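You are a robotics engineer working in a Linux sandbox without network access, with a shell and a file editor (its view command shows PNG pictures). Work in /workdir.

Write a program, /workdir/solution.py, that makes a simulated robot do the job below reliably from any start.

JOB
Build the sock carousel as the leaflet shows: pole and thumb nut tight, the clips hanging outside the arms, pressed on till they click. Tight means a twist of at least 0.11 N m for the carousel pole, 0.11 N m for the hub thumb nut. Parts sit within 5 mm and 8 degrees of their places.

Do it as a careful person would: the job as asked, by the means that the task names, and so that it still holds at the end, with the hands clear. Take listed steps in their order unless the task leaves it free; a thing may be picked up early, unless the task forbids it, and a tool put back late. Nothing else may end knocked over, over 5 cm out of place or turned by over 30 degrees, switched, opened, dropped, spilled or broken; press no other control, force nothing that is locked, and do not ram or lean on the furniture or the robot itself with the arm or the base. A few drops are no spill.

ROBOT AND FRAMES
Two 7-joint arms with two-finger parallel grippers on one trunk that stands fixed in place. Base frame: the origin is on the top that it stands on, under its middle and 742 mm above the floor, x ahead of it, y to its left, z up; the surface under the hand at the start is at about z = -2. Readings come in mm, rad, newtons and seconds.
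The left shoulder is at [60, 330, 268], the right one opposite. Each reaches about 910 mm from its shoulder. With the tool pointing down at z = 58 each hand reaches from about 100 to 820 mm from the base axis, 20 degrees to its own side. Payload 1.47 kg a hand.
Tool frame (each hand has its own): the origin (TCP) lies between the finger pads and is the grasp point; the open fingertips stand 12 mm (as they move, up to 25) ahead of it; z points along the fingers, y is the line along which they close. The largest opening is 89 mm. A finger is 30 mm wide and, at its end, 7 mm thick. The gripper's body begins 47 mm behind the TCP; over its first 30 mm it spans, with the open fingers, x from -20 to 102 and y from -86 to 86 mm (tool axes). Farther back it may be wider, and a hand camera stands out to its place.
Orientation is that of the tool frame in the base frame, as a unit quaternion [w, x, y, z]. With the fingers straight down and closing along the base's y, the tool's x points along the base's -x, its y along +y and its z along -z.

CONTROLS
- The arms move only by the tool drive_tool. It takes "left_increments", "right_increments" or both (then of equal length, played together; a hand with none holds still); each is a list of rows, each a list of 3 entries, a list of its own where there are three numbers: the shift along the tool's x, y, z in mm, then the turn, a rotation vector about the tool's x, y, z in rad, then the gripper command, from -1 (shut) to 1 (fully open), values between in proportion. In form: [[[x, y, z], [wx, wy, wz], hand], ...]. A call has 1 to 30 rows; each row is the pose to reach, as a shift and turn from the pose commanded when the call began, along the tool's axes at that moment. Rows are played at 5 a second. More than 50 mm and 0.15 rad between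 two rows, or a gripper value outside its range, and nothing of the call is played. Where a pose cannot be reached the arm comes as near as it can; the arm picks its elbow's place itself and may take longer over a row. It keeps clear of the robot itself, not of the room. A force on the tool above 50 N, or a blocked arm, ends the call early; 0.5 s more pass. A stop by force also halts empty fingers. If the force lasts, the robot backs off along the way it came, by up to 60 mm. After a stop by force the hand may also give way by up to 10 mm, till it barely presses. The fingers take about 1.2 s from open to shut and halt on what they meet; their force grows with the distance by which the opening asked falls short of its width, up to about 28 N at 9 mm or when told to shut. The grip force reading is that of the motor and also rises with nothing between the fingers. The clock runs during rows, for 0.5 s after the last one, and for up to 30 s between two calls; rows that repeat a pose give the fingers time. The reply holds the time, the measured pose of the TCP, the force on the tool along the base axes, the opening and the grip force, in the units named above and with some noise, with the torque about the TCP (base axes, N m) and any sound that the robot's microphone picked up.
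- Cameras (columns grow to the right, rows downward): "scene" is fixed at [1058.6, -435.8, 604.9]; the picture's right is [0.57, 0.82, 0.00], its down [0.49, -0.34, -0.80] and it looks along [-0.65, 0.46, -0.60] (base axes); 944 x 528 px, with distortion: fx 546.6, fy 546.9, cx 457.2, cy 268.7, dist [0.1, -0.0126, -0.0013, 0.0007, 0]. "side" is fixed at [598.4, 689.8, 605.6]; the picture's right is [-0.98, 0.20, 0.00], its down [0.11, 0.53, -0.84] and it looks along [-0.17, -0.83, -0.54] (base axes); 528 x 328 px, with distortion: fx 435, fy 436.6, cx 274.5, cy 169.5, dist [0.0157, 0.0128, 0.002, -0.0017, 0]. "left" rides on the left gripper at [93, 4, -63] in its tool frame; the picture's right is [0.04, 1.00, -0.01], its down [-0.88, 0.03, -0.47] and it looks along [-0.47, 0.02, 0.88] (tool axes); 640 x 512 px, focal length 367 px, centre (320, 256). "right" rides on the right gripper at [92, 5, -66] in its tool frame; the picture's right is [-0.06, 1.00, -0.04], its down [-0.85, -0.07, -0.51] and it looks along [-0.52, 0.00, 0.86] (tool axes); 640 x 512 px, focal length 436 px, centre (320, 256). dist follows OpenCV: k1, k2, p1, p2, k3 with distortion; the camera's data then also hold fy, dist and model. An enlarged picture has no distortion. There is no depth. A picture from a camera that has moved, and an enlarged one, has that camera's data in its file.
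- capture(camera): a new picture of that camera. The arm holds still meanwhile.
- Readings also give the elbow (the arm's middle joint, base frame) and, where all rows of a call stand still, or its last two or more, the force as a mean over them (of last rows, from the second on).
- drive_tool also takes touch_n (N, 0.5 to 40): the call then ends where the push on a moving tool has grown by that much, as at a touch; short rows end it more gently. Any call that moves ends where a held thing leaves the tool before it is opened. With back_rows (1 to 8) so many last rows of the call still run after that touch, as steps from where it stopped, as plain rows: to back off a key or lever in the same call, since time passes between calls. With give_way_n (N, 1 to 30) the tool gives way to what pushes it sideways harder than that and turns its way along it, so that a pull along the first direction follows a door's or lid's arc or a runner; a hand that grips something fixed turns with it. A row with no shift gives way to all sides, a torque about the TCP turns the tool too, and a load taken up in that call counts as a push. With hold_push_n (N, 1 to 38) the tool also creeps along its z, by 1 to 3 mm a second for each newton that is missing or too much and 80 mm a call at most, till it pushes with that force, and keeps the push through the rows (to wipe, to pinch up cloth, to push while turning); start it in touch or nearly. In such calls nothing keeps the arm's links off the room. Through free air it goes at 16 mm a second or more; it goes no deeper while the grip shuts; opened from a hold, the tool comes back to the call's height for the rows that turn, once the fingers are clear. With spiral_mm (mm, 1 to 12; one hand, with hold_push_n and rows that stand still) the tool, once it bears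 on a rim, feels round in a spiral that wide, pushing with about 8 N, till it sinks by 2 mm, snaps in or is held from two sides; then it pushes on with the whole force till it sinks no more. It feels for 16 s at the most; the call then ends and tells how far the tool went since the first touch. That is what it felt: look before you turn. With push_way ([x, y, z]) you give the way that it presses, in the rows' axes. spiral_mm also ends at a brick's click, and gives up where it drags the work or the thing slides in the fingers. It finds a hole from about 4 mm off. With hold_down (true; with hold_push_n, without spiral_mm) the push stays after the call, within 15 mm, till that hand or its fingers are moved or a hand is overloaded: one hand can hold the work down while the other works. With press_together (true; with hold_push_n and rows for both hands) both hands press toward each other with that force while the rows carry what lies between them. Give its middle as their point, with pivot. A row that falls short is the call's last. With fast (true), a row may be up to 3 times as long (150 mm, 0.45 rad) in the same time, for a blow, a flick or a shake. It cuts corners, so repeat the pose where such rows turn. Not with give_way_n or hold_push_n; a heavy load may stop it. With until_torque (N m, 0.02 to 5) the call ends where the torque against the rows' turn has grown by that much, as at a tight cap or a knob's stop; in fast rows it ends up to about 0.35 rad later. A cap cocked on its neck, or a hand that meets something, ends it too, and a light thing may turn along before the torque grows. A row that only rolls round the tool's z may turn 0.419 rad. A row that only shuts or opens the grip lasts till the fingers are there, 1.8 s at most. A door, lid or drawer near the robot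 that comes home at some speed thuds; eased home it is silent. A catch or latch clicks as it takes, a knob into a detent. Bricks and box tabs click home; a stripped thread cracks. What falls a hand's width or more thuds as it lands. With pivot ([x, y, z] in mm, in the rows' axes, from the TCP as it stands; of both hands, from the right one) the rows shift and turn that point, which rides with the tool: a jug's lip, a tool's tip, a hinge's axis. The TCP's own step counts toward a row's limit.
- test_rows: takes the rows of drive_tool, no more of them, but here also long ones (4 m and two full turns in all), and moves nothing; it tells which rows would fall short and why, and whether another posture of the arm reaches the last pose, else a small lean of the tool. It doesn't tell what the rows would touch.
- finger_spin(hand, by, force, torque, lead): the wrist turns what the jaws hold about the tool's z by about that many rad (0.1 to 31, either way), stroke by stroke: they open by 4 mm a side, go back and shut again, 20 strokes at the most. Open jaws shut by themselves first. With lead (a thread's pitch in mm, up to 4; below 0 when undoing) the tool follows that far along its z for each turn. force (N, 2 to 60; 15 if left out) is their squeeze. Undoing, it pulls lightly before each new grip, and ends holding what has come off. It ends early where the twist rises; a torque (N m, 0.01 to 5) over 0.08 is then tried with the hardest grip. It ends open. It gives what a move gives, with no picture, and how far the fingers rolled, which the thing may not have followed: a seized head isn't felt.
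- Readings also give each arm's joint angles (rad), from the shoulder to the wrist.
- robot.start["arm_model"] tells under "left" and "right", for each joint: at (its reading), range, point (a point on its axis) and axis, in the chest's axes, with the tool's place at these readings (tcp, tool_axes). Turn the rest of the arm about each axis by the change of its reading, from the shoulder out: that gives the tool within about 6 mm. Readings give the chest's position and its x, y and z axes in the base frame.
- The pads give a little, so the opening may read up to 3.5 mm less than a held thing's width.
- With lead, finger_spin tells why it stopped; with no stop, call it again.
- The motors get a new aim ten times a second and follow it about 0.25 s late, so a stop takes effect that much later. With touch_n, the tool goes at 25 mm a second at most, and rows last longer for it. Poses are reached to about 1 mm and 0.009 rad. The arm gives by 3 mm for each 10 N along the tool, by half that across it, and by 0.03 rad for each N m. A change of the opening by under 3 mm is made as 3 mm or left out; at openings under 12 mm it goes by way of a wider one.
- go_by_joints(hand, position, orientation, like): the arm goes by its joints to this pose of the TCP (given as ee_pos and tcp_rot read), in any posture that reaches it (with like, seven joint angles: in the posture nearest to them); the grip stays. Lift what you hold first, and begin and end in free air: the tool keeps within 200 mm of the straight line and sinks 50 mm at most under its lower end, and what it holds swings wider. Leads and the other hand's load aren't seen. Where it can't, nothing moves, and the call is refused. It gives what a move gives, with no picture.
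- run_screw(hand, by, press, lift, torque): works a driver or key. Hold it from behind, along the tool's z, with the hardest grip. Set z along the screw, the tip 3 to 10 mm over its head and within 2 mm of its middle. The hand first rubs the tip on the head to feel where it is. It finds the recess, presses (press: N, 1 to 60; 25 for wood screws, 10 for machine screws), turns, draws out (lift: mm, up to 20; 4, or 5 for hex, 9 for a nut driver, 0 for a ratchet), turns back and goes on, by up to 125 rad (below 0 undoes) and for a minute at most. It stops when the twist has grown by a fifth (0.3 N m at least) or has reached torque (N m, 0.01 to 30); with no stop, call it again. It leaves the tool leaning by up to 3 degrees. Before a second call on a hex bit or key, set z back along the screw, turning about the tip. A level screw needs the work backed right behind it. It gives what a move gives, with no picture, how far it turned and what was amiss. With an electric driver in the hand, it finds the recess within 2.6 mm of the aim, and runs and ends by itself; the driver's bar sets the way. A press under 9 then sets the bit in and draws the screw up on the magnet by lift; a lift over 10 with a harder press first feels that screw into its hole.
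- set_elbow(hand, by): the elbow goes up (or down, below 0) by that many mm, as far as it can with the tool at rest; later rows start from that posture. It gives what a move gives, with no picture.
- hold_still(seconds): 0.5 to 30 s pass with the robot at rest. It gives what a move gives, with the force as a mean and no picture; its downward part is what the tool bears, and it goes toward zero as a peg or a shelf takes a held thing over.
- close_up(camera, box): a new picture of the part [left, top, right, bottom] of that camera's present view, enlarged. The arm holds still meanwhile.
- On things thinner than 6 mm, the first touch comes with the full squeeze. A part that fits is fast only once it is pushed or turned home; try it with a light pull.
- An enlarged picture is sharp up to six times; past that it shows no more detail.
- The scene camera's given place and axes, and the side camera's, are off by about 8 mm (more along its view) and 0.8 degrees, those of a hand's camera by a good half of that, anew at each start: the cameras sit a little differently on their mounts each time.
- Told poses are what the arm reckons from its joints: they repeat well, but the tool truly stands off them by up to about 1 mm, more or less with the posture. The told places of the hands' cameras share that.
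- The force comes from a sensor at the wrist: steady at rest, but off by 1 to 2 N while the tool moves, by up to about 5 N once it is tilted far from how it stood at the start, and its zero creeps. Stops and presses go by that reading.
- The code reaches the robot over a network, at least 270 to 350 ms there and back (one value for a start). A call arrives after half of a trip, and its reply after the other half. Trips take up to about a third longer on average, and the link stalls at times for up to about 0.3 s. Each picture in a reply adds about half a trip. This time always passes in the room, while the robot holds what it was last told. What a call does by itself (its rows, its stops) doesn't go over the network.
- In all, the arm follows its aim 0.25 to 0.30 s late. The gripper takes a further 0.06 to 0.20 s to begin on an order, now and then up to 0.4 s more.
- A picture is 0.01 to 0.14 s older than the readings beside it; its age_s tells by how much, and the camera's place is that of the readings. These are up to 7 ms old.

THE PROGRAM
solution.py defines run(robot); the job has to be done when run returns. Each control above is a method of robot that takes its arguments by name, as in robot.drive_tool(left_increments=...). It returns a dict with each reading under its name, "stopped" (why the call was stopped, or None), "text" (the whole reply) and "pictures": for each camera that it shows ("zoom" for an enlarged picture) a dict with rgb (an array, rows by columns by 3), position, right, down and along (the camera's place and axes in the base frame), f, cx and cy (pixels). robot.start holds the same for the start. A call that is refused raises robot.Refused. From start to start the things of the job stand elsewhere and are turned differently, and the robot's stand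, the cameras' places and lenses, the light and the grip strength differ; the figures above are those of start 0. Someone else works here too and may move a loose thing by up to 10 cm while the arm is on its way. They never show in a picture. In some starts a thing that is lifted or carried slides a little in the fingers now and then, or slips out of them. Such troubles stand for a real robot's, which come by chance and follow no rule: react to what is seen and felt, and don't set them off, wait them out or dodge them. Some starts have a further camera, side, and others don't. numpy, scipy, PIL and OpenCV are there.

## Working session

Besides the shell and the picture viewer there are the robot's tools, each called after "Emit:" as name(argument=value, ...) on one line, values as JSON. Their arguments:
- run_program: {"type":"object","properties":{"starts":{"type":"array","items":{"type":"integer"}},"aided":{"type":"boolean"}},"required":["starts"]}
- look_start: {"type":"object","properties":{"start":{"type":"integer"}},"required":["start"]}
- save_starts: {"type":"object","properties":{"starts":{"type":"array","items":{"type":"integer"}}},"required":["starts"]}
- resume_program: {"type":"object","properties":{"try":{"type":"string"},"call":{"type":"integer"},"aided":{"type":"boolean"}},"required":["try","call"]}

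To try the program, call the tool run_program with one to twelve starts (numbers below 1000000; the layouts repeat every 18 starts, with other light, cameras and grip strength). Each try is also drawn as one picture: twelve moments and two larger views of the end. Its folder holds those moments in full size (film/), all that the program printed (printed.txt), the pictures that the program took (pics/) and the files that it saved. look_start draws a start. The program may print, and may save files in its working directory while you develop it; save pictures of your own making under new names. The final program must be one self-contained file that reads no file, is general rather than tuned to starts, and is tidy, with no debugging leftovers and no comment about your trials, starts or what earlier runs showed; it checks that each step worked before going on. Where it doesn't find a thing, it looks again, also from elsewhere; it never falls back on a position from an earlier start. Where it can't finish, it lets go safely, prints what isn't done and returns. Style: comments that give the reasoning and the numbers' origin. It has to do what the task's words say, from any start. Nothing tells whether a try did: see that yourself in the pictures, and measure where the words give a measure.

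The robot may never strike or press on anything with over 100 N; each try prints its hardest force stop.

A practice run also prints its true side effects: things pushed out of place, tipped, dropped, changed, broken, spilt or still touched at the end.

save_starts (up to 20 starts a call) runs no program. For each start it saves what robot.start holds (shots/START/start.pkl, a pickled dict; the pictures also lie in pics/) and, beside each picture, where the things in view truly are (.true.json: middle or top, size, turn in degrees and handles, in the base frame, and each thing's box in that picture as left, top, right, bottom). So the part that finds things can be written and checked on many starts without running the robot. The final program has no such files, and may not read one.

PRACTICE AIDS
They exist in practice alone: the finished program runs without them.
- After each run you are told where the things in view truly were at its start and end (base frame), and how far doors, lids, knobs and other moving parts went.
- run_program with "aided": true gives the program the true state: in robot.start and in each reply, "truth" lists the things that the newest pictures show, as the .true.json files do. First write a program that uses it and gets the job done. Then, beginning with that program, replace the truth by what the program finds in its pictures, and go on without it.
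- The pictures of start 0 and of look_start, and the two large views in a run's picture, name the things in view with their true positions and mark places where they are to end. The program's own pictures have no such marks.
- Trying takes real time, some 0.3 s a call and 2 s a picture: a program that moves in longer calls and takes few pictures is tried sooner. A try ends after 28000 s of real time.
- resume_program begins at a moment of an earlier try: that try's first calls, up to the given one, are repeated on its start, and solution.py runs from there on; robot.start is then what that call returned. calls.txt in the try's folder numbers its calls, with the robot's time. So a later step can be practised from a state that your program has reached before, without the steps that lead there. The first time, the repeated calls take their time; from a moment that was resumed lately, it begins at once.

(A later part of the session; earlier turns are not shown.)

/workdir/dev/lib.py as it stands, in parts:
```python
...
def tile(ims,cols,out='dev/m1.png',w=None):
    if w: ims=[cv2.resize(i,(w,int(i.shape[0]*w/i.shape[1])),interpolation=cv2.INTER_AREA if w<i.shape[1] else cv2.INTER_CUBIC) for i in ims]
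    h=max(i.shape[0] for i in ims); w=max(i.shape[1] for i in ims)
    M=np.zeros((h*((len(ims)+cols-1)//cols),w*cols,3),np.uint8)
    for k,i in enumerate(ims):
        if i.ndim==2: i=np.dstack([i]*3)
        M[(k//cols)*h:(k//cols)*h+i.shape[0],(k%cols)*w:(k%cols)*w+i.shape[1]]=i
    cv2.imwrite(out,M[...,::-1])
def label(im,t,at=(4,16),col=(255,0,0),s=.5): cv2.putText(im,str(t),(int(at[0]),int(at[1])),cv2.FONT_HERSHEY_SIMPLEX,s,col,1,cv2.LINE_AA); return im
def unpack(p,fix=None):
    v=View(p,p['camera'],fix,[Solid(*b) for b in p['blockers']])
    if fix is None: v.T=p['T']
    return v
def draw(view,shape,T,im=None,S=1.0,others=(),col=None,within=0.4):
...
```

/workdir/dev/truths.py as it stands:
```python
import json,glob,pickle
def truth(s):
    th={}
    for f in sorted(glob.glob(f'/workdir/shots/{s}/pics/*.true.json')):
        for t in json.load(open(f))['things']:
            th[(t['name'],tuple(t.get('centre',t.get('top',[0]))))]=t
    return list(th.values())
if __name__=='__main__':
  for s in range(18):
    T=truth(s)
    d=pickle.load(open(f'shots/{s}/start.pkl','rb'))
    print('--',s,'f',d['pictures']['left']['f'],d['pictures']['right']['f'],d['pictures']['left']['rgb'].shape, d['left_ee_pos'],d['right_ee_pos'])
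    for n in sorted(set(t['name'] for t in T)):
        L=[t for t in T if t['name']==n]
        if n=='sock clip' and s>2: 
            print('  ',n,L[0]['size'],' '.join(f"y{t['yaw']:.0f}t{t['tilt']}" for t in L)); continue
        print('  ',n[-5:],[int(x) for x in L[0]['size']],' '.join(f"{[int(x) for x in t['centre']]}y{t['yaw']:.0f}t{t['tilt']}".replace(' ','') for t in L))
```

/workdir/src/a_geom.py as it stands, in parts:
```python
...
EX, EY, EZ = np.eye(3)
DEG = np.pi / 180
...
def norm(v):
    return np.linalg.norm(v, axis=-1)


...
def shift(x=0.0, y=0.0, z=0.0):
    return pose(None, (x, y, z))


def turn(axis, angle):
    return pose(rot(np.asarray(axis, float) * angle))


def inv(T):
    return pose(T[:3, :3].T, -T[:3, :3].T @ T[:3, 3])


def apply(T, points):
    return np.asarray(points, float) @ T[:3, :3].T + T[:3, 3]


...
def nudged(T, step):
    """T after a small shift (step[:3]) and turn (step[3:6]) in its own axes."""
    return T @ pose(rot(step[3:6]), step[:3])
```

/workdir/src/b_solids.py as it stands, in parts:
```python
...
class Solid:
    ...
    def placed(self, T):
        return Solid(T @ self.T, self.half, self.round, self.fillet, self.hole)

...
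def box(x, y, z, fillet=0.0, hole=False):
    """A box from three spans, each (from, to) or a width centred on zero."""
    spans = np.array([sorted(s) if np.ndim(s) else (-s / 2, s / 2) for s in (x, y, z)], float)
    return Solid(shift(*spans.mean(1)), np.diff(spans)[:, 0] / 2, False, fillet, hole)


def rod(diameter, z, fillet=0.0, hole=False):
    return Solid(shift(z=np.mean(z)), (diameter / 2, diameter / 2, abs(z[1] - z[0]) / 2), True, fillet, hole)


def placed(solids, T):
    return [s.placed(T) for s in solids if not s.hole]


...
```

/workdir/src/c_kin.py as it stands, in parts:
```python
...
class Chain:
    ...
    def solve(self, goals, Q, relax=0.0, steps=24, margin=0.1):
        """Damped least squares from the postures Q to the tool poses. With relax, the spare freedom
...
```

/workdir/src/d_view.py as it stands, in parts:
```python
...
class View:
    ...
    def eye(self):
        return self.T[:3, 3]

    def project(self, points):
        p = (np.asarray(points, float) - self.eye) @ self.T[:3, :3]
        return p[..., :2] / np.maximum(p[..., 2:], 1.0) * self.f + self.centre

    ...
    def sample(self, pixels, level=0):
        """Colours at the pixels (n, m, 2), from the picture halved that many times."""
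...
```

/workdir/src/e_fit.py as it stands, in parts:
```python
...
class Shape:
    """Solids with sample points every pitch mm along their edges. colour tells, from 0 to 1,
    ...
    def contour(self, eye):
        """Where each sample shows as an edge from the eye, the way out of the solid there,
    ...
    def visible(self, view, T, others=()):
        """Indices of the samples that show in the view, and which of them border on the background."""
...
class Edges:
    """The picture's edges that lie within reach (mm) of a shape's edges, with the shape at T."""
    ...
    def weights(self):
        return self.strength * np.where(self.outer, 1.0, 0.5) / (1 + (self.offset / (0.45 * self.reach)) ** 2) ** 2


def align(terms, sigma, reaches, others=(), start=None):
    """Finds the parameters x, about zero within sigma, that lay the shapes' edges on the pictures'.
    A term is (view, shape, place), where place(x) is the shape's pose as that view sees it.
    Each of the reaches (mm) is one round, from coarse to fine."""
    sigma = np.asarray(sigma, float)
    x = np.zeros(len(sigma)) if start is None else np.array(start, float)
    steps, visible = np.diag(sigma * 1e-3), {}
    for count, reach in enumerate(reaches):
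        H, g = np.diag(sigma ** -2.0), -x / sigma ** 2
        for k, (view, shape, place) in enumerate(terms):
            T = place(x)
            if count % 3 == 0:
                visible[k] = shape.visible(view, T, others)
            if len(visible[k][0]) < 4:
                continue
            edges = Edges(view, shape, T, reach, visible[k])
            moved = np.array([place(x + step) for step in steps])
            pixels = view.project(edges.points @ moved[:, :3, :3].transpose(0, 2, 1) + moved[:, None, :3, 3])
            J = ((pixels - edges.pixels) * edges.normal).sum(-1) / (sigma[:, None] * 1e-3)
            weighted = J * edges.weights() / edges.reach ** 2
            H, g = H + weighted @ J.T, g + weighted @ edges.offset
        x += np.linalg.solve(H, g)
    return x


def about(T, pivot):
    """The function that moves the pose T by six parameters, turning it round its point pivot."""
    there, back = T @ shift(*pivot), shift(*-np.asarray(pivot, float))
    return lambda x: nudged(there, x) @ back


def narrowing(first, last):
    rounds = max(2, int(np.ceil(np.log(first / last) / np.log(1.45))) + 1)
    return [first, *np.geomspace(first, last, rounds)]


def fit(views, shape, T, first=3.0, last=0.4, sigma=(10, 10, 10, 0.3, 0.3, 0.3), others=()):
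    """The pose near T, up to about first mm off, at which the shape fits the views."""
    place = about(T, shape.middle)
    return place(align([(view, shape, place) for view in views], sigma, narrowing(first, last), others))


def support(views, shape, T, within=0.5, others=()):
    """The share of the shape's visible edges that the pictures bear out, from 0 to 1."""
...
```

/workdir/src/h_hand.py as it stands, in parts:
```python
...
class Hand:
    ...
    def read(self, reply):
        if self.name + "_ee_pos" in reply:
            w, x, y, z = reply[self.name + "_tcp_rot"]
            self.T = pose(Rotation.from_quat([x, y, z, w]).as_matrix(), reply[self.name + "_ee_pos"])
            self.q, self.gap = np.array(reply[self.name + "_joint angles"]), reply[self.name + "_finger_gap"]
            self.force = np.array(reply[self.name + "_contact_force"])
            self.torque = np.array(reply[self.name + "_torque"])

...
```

View /workdir/dev/m1.png

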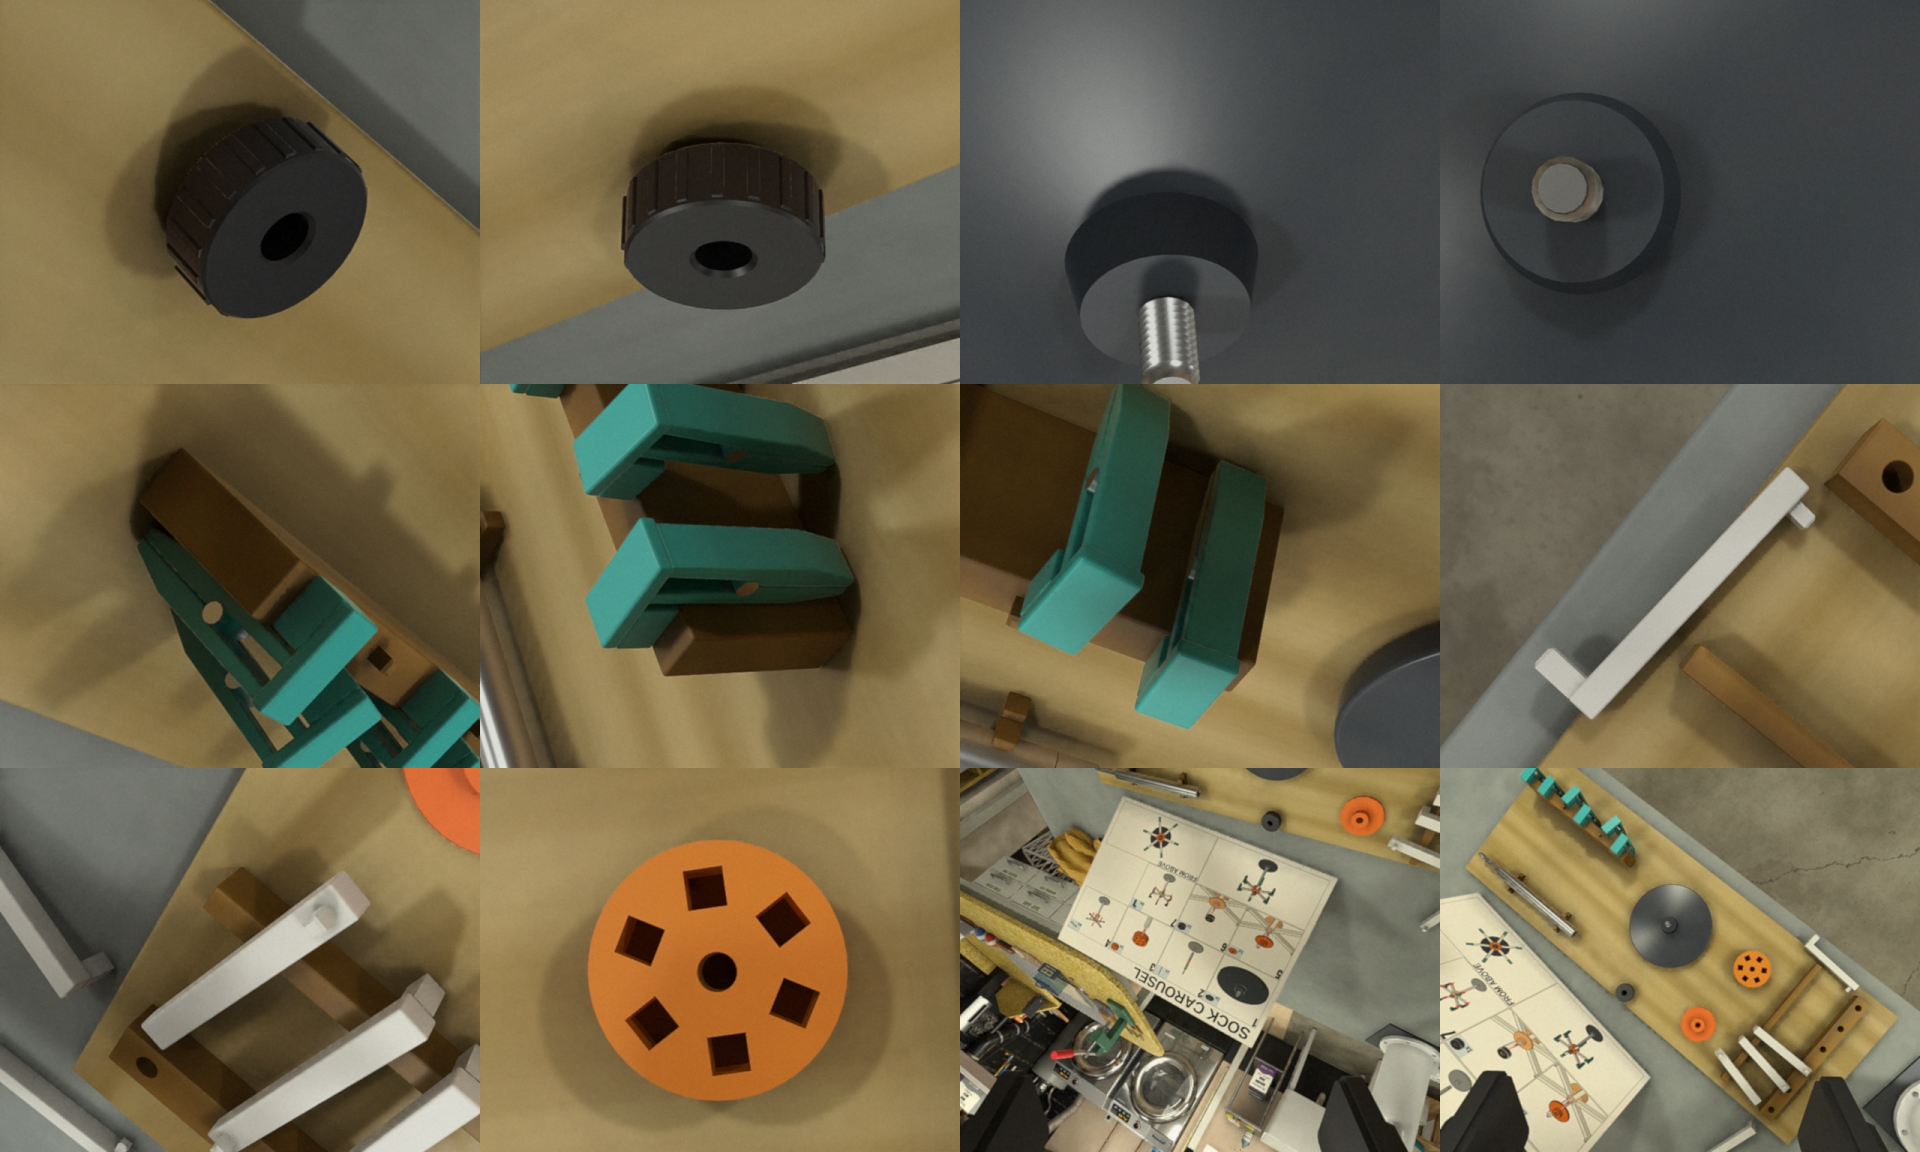

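```bash
cd /workdir && cat > dev/dims.py <<'E'
from lib import *
def fitdims(views,make,d0,T,pitch,first=2.0,last=0.25,colour=None,sig=None,others=(),rounds=4):
    """views: list of lists (one per instance); T: list of poses"""
    names=list(d0); d=np.array([d0[n] for n in names],float); dd=d.copy(); T=[t.copy() for t in T]
    sd=np.array([(sig or {}).get(n,1.0) for n in names]); n=len(d); N=n+6*len(T)
    for reach in narrowing(first,last)+[last]*rounds:
        sh=Shape(make(**dict(zip(names,d))),pitch,colour)
        shs=[]
        for i in range(n):
            for h in (1e-3,-1e-3):
                s2=Shape(make(**dict(zip(names,d+np.eye(n)[i]*h))),pitch,colour)
                if len(s2.core)==len(sh.core): break
            shs.append((s2,h))
        H=np.diag(np.r_[sd**-2.,np.tile([.01]*3+[10]*3,len(T))]); g=np.r_[-(d-dd)/sd**2,np.zeros(N-n)]; res=[]
        for k,(vs,Tk) in enumerate(zip(views,T)):
            for v in vs:
                vis=sh.visible(v,Tk,others)
                if len(vis[0])<4: continue
                e=Edges(v,sh,Tk,reach,vis); J=np.zeros((N,len(e.index))); eye=np.linalg.solve(Tk[:3,:3],v.eye-Tk[:3,3])
                for i,(s2,h) in enumerate(shs): J[i]=((v.project(apply(Tk,s2.contour(eye)[0][e.index]))-e.pixels)*e.normal).sum(1)/h
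                for i in range(6): J[n+6*k+i]=((v.project(apply(nudged(Tk,np.eye(6)[i]*1e-4),e.points))-e.pixels)*e.normal).sum(1)/1e-4
                J[:n]=np.clip(J[:n],-3*e.scale,3*e.scale)
                w=J*e.weights()/e.reach**2; H+=w@J.T; g+=w@e.offset; res.append(np.abs(e.offset[e.found])/e.scale)
        x=np.linalg.solve(H,g); d+=x[:n]; T=[nudged(t,x[n+6*k:n+6*k+6]) for k,t in enumerate(T)]
    err=np.sqrt(np.diag(np.linalg.inv(H)))
    print(' '.join(f'{a}={b:.2f}'+('?' if c>.3 else '') for a,b,c in zip(names,d,err)),'| med res %.3f'%np.median(np.concatenate(res)),[round(support(vs,sh,t),2) for vs,t in zip(views,T)])
    return dict(zip(names,d)),T,sh
def hubm(D,H,r,w,bore):
    return [rod(D,(0,H)),rod(bore,(0,H),hole=True)]+[box((r-w/2,r+w/2),w,(H-14,H),hole=True).placed(turn(EZ,k*np.pi/3)) for k in range(6)]
def calib(views,sh,T,verbose=True):
    def term(v): return v,sh,lambda x: v.T@inv(nudged(v.told,x[6:12]))@nudged(T,x[:6])@np.diag([1+x[12]]*3+[1])
    x=align([term(v) for v in views],[10,10,10,.01,.01,.3,5,5,5,.01,.01,.01,.04],[8,8]+narrowing(8,.25)+[.25]*3)
    fix=nudged(np.eye(4),x[6:12]); T=nudged(T,x[:6])@np.diag([1+x[12]]*3+[1])
    for v in views: v.T=v.told@fix
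    if verbose: print('fix',x[6:9],x[9:12]/DEG,'scale %.4f'%x[12],T[:3,3],'tilt',x[3:5]/DEG)
    return fix,T
def load(s,run='011'):
    tr,B,log=pickle.load(open(f'runs/{run}_start{s}/log.pkl','rb'))
    get=lambda t,fix=None:[unpack(l[3],fix) for l in log if l[0]==t]
    return tr,B,get
if __name__=='__main__':
  for s in (16,3):
    tr,B,get=load(s); h=[t for t in tr if t['name']=='arm hub'][0]
    T=shift(*h['centre'])@turn(EZ,h['yaw']*DEG)@shift(z=-9.5)
    V=get('hub'); d=dict(D=54,H=19.3,r=17.3,w=8.3,bore=8.2)
    sh=Shape(hubm(**d),2.0)
    best=[]
    for a in (0,30):
        for v in V: v.T=v.told
        fix,T1=calib(V,sh,T@turn(EZ,a*DEG)); best.append((support(V,sh,T1),a,fix,T1))
    _,a,fix,T1=max(best); print(h['centre'],[b[0] for b in best])
    for it in range(2):
        for v in V: v.T=v.told@fix
        sc=norm(T1[:3,0]); T1[:3,:3]/=sc
        d,(T1,),sh=fitdims([V],hubm,{k:x*sc for k,x in d.items()},[T1],2.0,1.0)
        fix,T1=calib(V,sh,T1)
    for v in V:
        x=align([(v,sh,lambda x: v.T@shift(*x)@inv(v.T)@T1)],[1,1,1],[.5,.3,.2,.2]); print(x,round(support([v],sh,T1),2),end=' ')
    print()
    pickle.dump((fix,d,T1),open(f'dev/cal{s}.pkl','wb'))
  tile([draw(v,sh,T1) for v in V[:3]],3)
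E
cd dev && python3 dims.py
```

```text
fix [-0.54 -2.35  5.28] [ 0.36 -0.03  0.09] scale -0.0235 [ 396.09 -293.55    5.72] tilt [0.14 0.04]
fix [-0.55 -2.36  5.31] [ 0.36 -0.03  0.11] scale -0.0236 [ 396.08 -293.55    5.72] tilt [ 0.09 -0.02]
[395.0, -293.0, 15.0] [np.float64(0.9287437009883609), np.float64(0.5793310589485264)]
D=52.76 H=18.72 r=16.95 w=7.78 bore=7.90 | med res 0.046 [np.float64(0.93)]
fix [-0.57 -2.38  5.46] [ 0.36 -0.03  0.16] scale -0.0007 [ 396.08 -293.56    5.85] tilt [ 0.   -0.01]
D=52.73 H=18.69 r=16.94 w=7.77 bore=7.89 | med res 0.044 [np.float64(0.94)]
fix [-0.57 -2.38  5.48] [ 0.36 -0.03  0.16] scale -0.0001 [ 396.08 -293.57    5.86] tilt [0. 0.]
[-0.07  0.01  0.1 ] 0.92 [-0.38 -0.1  -0.08] 0.93 [ 0.05 -0.01  0.08] 0.93 [-0.03 -0.04  0.04] 0.93 [0.02 0.02 0.12] 0.96 [ 0.17 -0.47 -0.28] 0.77 [ 0.04  0.03 -0.31] 0.91 [-0.    0.   -0.01] 0.93 
fix [ 0.64 -2.42  1.1 ] [-0.41  0.19 -0.01] scale 0.0287 [ 394.83 -342.82    1.47] tilt [ 0.05 -0.06]
fix [ 0.6  -2.39  1.11] [-0.41  0.21 -0.1 ] scale 0.0287 [ 394.84 -342.85    1.53] tilt [ 0.04 -0.04]
[394.0, -343.0, 11.0] [np.float64(0.9289994678664296), np.float64(0.5756553215376089)]
D=55.56 H=19.83 r=17.86 w=8.25 bore=8.37 | med res 0.070 [np.float64(0.94)]
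fix [ 0.59 -2.4   1.09] [-0.41  0.22 -0.16] scale -0.0000 [ 394.83 -342.85    1.56] tilt [0.02 0.03]
D=55.56 H=19.83 r=17.86 w=8.25 bore=8.37 | med res 0.063 [np.float64(0.94)]
fix [ 0.59 -2.4   1.09] [-0.41  0.22 -0.17] scale -0.0000 [ 394.83 -342.86    1.56] tilt [-0.01 -0.02]
[ 0.25  0.5  -0.16] 0.77 [-0.02 -0.01 -0.07] 0.93 [-0.32 -0.21 -0.03] 0.93 [-0.03  0.1   0.4 ] 0.93 [ 0.41  0.01 -0.06] 0.93 [-0.    0.01 -0.16] 0.95 [ 0.04 -0.04  0.11] 0.92 [ 0.   -0.01  0.06] 0.92 
```

```bash
cd /workdir && python3 - <<'E'
s=open('src/e_fit.py').read()
a=s.index("def align("); b=s.index("def about(")
s=s[:a]+'''def align(terms, sigma, reaches, others=(), slack=None):
    """Finds the parameters x, about zero within sigma, that lay the shapes' edges on the pictures'.
    A term is (view, shape, place), where place(x) is the shape's pose as that view sees it.
    Each of the reaches (mm) is one round, from coarse to fine. slack maps views to how far (mm)
    their cameras may stand off their told places; those cameras are moved to where they fit."""
    slack = slack or {}
    n, loose = len(sigma), list(slack)
    sigma = np.concatenate([sigma, np.repeat([slack[view] for view in loose], 3)])
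    x, steps, visible = np.zeros(len(sigma)), np.diag(sigma[:n] * 1e-3), {}
    for count, reach in enumerate(reaches):
        H, g = np.diag(sigma ** -2.0), -x / sigma ** 2
        for k, (view, shape, place) in enumerate(terms):
            T = place(x[:n])
            if count % 3 == 0:
                visible[k] = shape.visible(view, T, others[k] if isinstance(others, dict) else others)
            if len(visible[k][0]) < 4:
                continue
            edges = Edges(view, shape, T, reach, visible[k])
            moved, used = [place(x[:n] + step) for step in steps], list(range(n))
            if view in slack:
                moved += [shift(*-axis * slack[view] * 1e-3) @ T for axis in np.eye(3)]
                used += [n + 3 * loose.index(view) + i for i in range(3)]
            moved = np.array(moved)
            pixels = view.project(edges.points @ moved[:, :3, :3].transpose(0, 2, 1) + moved[:, None, :3, 3])
            J = ((pixels - edges.pixels) * edges.normal).sum(-1) / (sigma[used, None] * 1e-3)
            weighted = J * edges.weights() / edges.reach ** 2
            H[np.ix_(used, used)] += weighted @ J.T
            g[used] += weighted @ edges.offset
        change = np.linalg.solve(H, g)
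        x += change
        for view, move in zip(loose, change[n:].reshape(-1, 3)):
            view.T = shift(*move) @ view.T
    return x[:n]


'''+s[b:]
open('src/e_fit.py','w').write(s)
s=open('dev/dims.py').read()
s=s.replace("N=n+6*len(T)\n","N0=n+6*len(T); allv=list({id(v):v for vs in views for v in vs}.values()); N=N0+3*len(allv); off=np.zeros(3*len(allv))\n")
s=s.replace("H=np.diag(np.r_[sd**-2.,np.tile([.01]*3+[10]*3,len(T))]); g=np.r_[-(d-dd)/sd**2,np.zeros(N-n)]","H=np.diag(np.r_[sd**-2.,np.tile([.01]*3+[10]*3,len(T)),np.full(N-N0,16.)]); g=np.r_[-(d-dd)/sd**2,np.zeros(N0-n),-off*16]")
s=s.replace("                J[:n]=np.clip","                for i in range(3): J[N0+3*allv.index(v)+i]=((v.project(apply(Tk,e.points)-np.eye(3)[i]*1e-4)-e.pixels)*e.normal).sum(1)/1e-4\n                J[:n]=np.clip")
s=s.replace("d+=x[:n];","d+=x[:n]; off+=x[N0:]; [setattr(v,'T',shift(*m)@v.T) for v,m in zip(allv,x[N0:].reshape(-1,3))];")
open('dev/dims.py','w').write(s)
E
cat > dev/dims2.py <<'E'
from dims import *
def armm(x0,x1,w,h,pw,pl,px,qw,ql,f,pyaw,qyaw):
    return [box((x0,x1),w,(0,h),f),box(pw,pw,(-pl,1),.3).placed(turn(EZ,pyaw*DEG)),box(qw,qw,(h-1,h+ql),.3).placed(shift(px)@turn(EZ,qyaw*DEG))]
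def clipm(x0,x1,w,z1,z2,bx,bw,l0,l1,l2,l3,lw,lz):
    return [box((x0,x1),w,(z1,z2),.8),box((x0,bx),bw,(0,z1+1),.5),box((l0,l1),lw,(lz,z1+1),.4),box((l2,l3),lw,(lz,z1+1),.4)]
def coverm(D,h,d,H,bore): return [rod(D,(0,h),.8),rod(d,(h-1,H),.5),rod(bore,(0,H),hole=True)]
def nutm(D,h,H,d,bore): return [rod(D,(h,H),.8),rod(d,(0,h+1),.3),rod(bore,(0,H),hole=True)]
def basem(D,h,d,H,sd,sh,td,d2,h2): return [rod(D,(0,h),1.5),rod(d,(H-1,H)),rod(sd,(H-1,sh-1)),rod(td,(sh-.5,sh)),rod(d2,(h2-.01,h2))]
def polem(D,L,d,L2): return [rod(D,(0,L),.5),rod(d,(L-1,L2),.7)]
ims=[]
for s in (16,3):
    tr,B,get=load(s); fix,d,Th=pickle.load(open(f'dev/cal{s}.pkl','rb')); sc=d['D']/56; S=np.diag([sc]*3+[1]); print('start',s,sc)
    g=lambda n:[t for t in tr if t['name']==n]
    fitdims([get('hub',fix)],hubm,{k:x/sc for k,x in d.items()},[Th@S],2.0,1.0)
    def init(V,sh,t,Rs=(np.eye(4),)):
        c=[]
        for R in Rs:
            T=fit(V,sh,shift(*t['centre'])@turn(EZ,t['yaw']*DEG)@R@S@shift(*-sh.middle),2.5,.6); c.append((support(V,sh,T),T))
        return max(c,key=lambda c:c[0])[1]
    d=dict(x0=-4.5,x1=94.5,w=11.5,h=10,pw=8,pl=15,px=87,qw=5,ql=8,f=.8,pyaw=0,qyaw=0); sh=Shape(armm(**d),2.0)
    A=sorted(g('carousel arm'),key=lambda t:-t['centre'][0]); VV=[get('arm%d'%k,fix) for k in range(3)]
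    TT=[init(V,sh,t,[turn(EX,a*DEG) for a in (0,90,-90)]) for V,t in zip(VV,A)]
    d,TT,sh=fitdims(VV,armm,d,TT,1.5,1.5,sig=dict(pyaw=10,qyaw=10))
    if s==16: ims+=[draw(VV[0][3],sh,TT[0]),draw(VV[1][0],sh,TT[1])]
    d=dict(x0=-7,x1=23,w=14,z1=7,z2=12,bx=7,bw=14,l0=10,l1=13,l2=19,l3=22,lw=12,lz=-30); sh=Shape(clipm(**{**d,'lz':-45}),2.0)
    V=get('clip',fix); TT=[init(V,sh,t) for t in g('sock clip')[:1]]
    d,TT,sh=fitdims([V],clipm,d,TT,1.5,1.5,sig=dict(x0=.01,lz=.01))
    if s==16: ims+=[draw(V[0],sh,TT[0]),draw(V[1],sh,TT[0])]
    d=dict(D=56,h=3,d=22,H=12,bore=8.4); sh=Shape(coverm(**d),2.0); V=get('cover',fix)
    d,TT,sh=fitdims([V],coverm,d,[init(V,sh,g('hub cover')[0])],1.5,1.5)
    if s==16: ims+=[draw(V[2],sh,TT[0])]
    d=dict(D=29,h=4,H=15,d=20,bore=9); sh=Shape(nutm(**d),2.0); V=get('nut',fix)
    d,TT,sh=fitdims([V],nutm,d,[init(V,sh,g('hub thumb nut')[0])],1.5,1.5,sig=dict(H=.01))
    if s==16: ims+=[draw(V[1],sh,TT[0])]
    d=dict(D=18,L=168,d=8,L2=223); sh=Shape(polem(**d),2.0); V=get('pole',fix)
    d,TT,sh=fitdims([V],polem,d,[init(V,sh,g('carousel pole')[0],[turn(EX,np.pi/2)])],2,2.5,.4)
    if s==16: ims+=[draw(V[1],sh,TT[0])]
    d=dict(D=140,h=10,d=26,H=22,sd=8,sh=36,td=6,d2=30,h2=12); sh=Shape(basem(**d),3.0); V=get('base',fix)
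    T=fit(V,Shape(basem(**d)[:1],3.0),shift(*B[:2,3],Th[2,3])@S,20,1,sigma=[30,30,.1,1e-4,1e-4,1e-4])
    V+=get('stud',fix)
    d,TT,sh=fitdims([V],basem,d,[T],1.5,3,sig={k:2 for k in d}); print(TT[0][:3,3],Th[2,3])
    if s==16: ims+=[draw(V[3],sh,TT[0]),draw(V[6],sh,TT[0])]
    pickle.dump((fix,sc,TT[0]),open(f'dev/base{s}.pkl','wb'))
tile(ims,3)
E
cd dev && time python3 dims2.py
```

```text
start 16 0.9415408745455277
D=55.99 H=19.90 r=17.99 w=8.25 bore=8.37 | med res 0.022 [np.float64(0.96)]
x0=-4.11 x1=95.33 w=12.30 h=10.16 pw=8.37 pl=14.04 px=88.16 qw=5.43 ql=7.33 f=1.17 pyaw=0.61? qyaw=1.35? | med res 0.042 [np.float64(0.94), np.float64(0.96), np.float64(0.97)]
x0=-7.00 x1=22.91 w=14.31 z1=8.47 z2=12.88 bx=8.12 bw=13.84 l0=9.49 l1=12.97 l2=18.40 l3=22.27 lw=12.31 lz=-30.00 | med res 0.129 [np.float64(0.69)]
D=56.14 h=3.44 d=22.04 H=11.20 bore=8.44 | med res 0.050 [np.float64(0.96)]
D=30.11 h=4.28 H=15.00 d=19.65? bore=8.96 | med res 0.087 [np.float64(0.92)]
D=18.12 L=167.89? d=7.45 L2=222.72? | med res 0.113 [np.float64(0.8)]
D=138.22 h=10.17 d=26.49 H=24.34 sd=7.85 sh=36.83 td=6.19 d2=28.34 h2=14.14 | med res 0.243 [np.float64(0.53)]
[ 527.58 -251.73    4.77] 5.863892860263473
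start 3 0.9921826835278524
D=56.04 H=19.95 r=18.01 w=8.32 bore=8.44 | med res 0.021 [np.float64(0.96)]
x0=-4.18 x1=95.12 w=12.24 h=10.07 pw=8.31 pl=14.98 px=87.98 qw=5.27 ql=7.31 f=1.11 pyaw=0.34? qyaw=-0.17? | med res 0.040 [np.float64(0.95), np.float64(0.91), np.float64(0.95)]
x0=-7.00 x1=22.96 w=14.05 z1=8.28 z2=12.97 bx=6.94? bw=13.95 l0=9.34 l1=13.31 l2=18.48 l3=22.13 lw=12.25 lz=-30.00 | med res 0.107 [np.float64(0.81)]
D=56.12 h=3.47 d=22.06 H=11.21 bore=8.49 | med res 0.054 [np.float64(0.96)]
D=30.17 h=4.38 H=15.00 d=20.31 bore=9.16 | med res 0.066 [np.float64(0.89)]
D=18.12 L=168.04? d=7.62 L2=223.06? | med res 0.102 [np.float64(0.79)]
D=135.95 h=9.70 d=24.07 H=25.22 sd=8.02 sh=38.11 td=7.95 d2=28.28 h2=13.18 | med res 0.061 [np.float64(0.83)]
[ 523.44 -299.48    2.14] 1.5586107543024925
real	0m20.050s
user	0m25.888s
sys	0m0.223s
```

View /workdir/dev/m1.png

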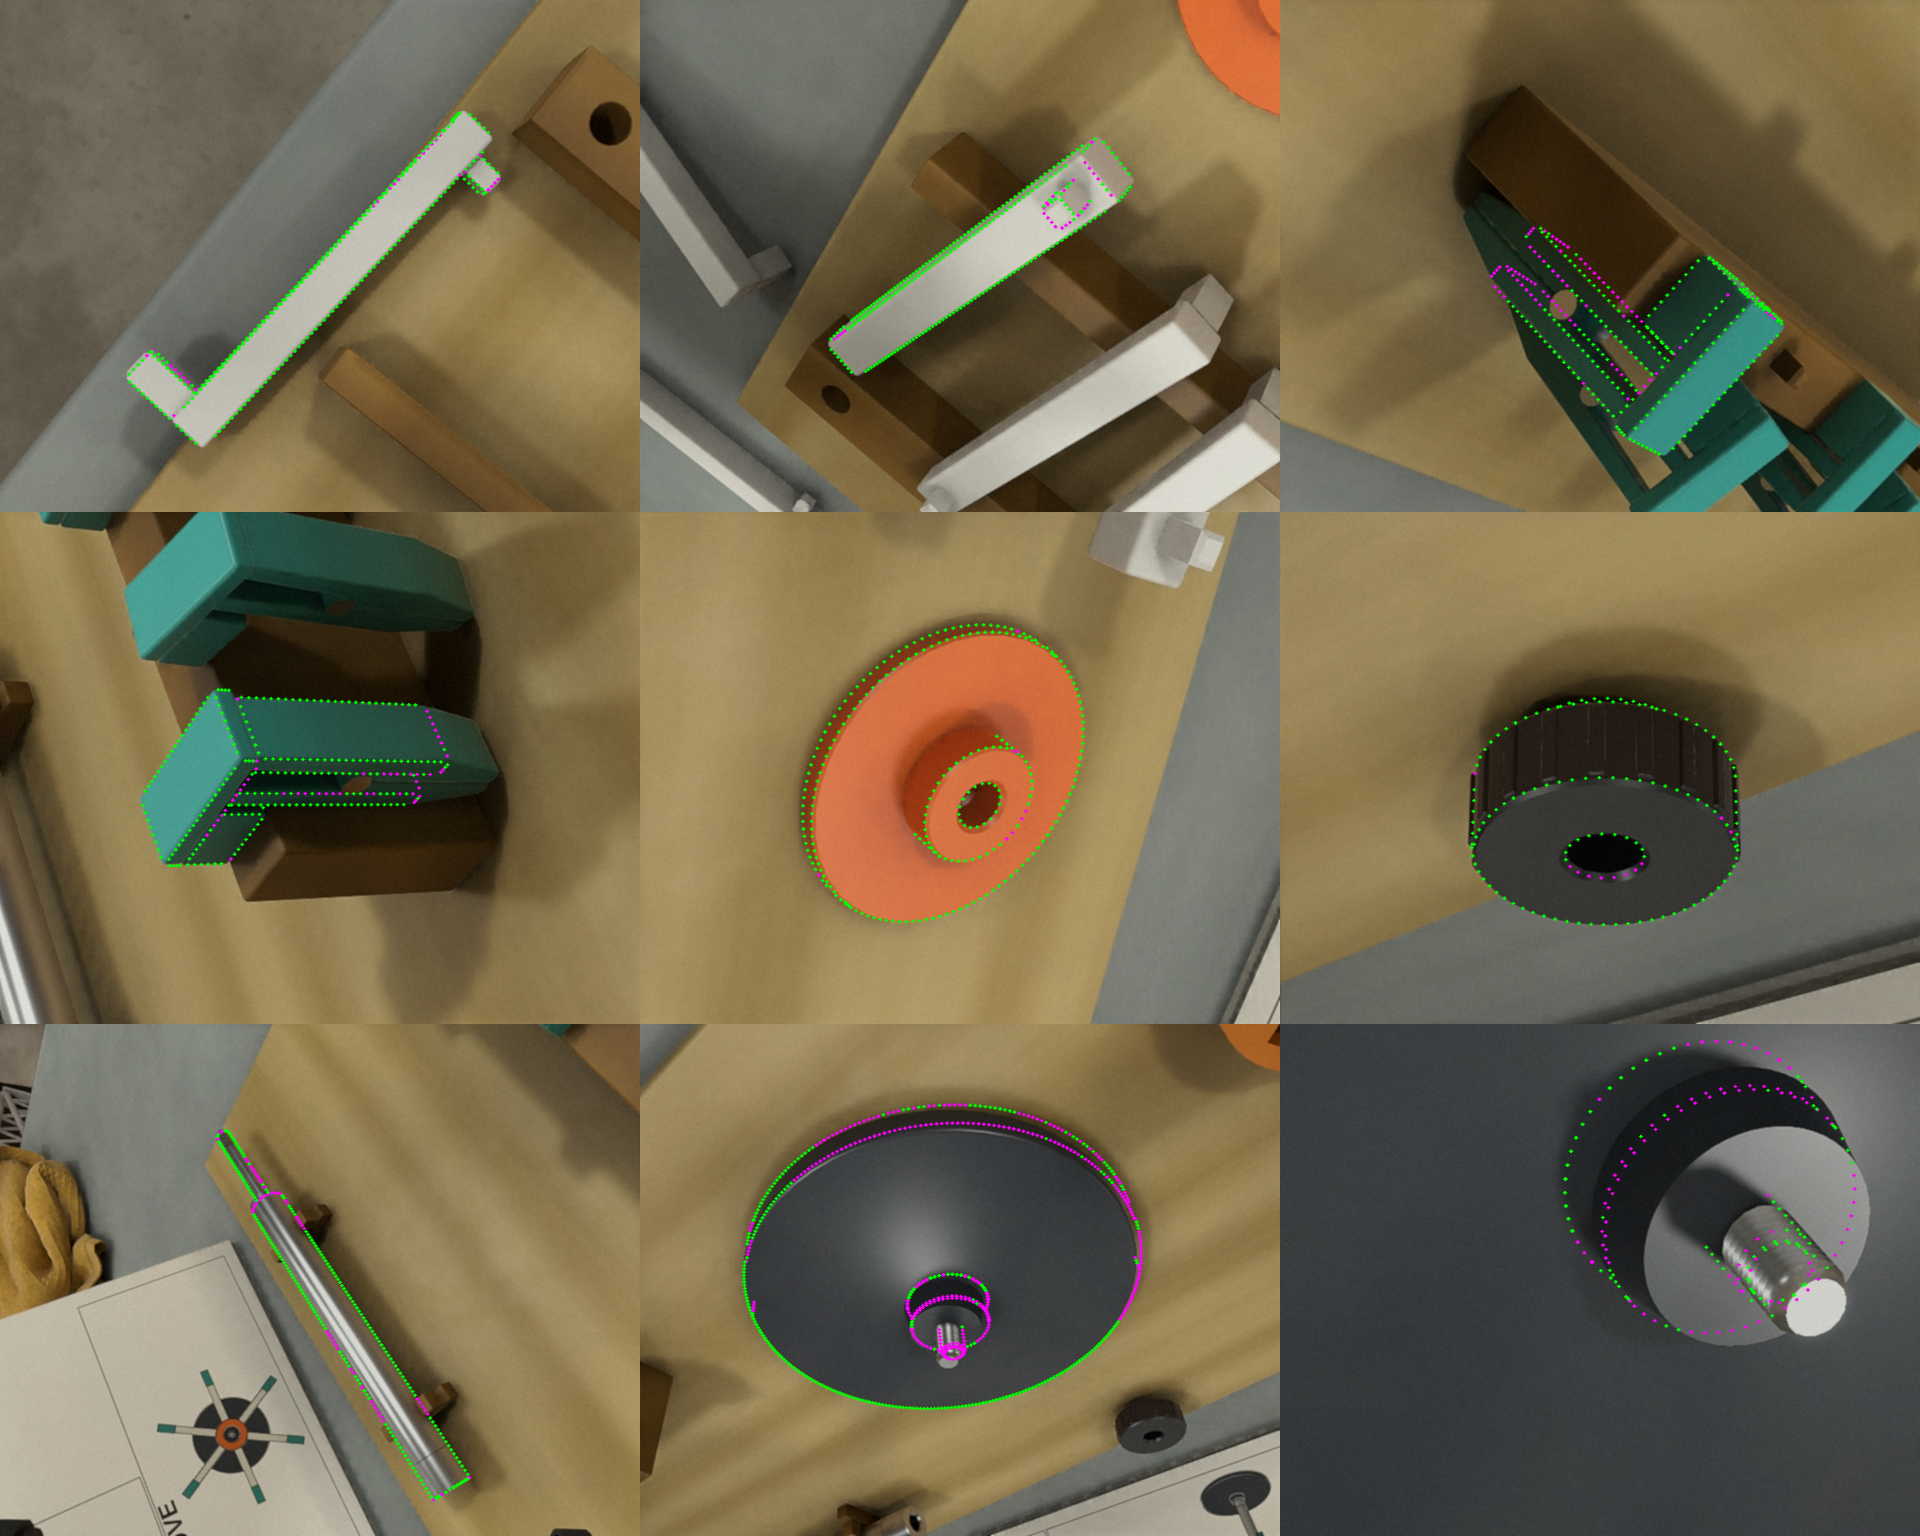

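```bash
cd /workdir && cat > /tmp/t.py <<'E'
import sys; sys.path.insert(0,'/workdir/dev')
from dims import *
s=3
tr,B,get=load(s); fix,sc,Tb=pickle.load(open(f'dev/base{s}.pkl','rb'))
B=shift(*Tb[:2,3],1.56)@turn(EZ,3*DEG)@np.diag([sc]*3+[1])
V=get('board',fix)
def ortho(v,x0,x1,z):
    g=np.stack(np.meshgrid(np.arange(x0,x1,.5),np.arange(160,-140,-.5),[z]),-1)[:,:,0]
    im=(255*(v.sample(v.project(apply(B,g)))/255)**.7).astype(np.uint8)
    im[::40]=im[::40]*.7; im[:,::40]=im[:,::40]*.7
    for k in range(0,im.shape[1],80): label(im,int(x0+k/2),(k,12),s=.4)
    for k in range(40,im.shape[0],40): label(im,int(160-k/2),(0,k),s=.4)
    return im
tile([ortho(V[5],-380,-160,19),ortho(V[3],60,380,46),ortho(V[3],60,380,15),V[4].rgb]+[v.rgb for v in get('leaf',fix)],3)
E
python3 /tmp/t.py
```

```text
(no output)
```

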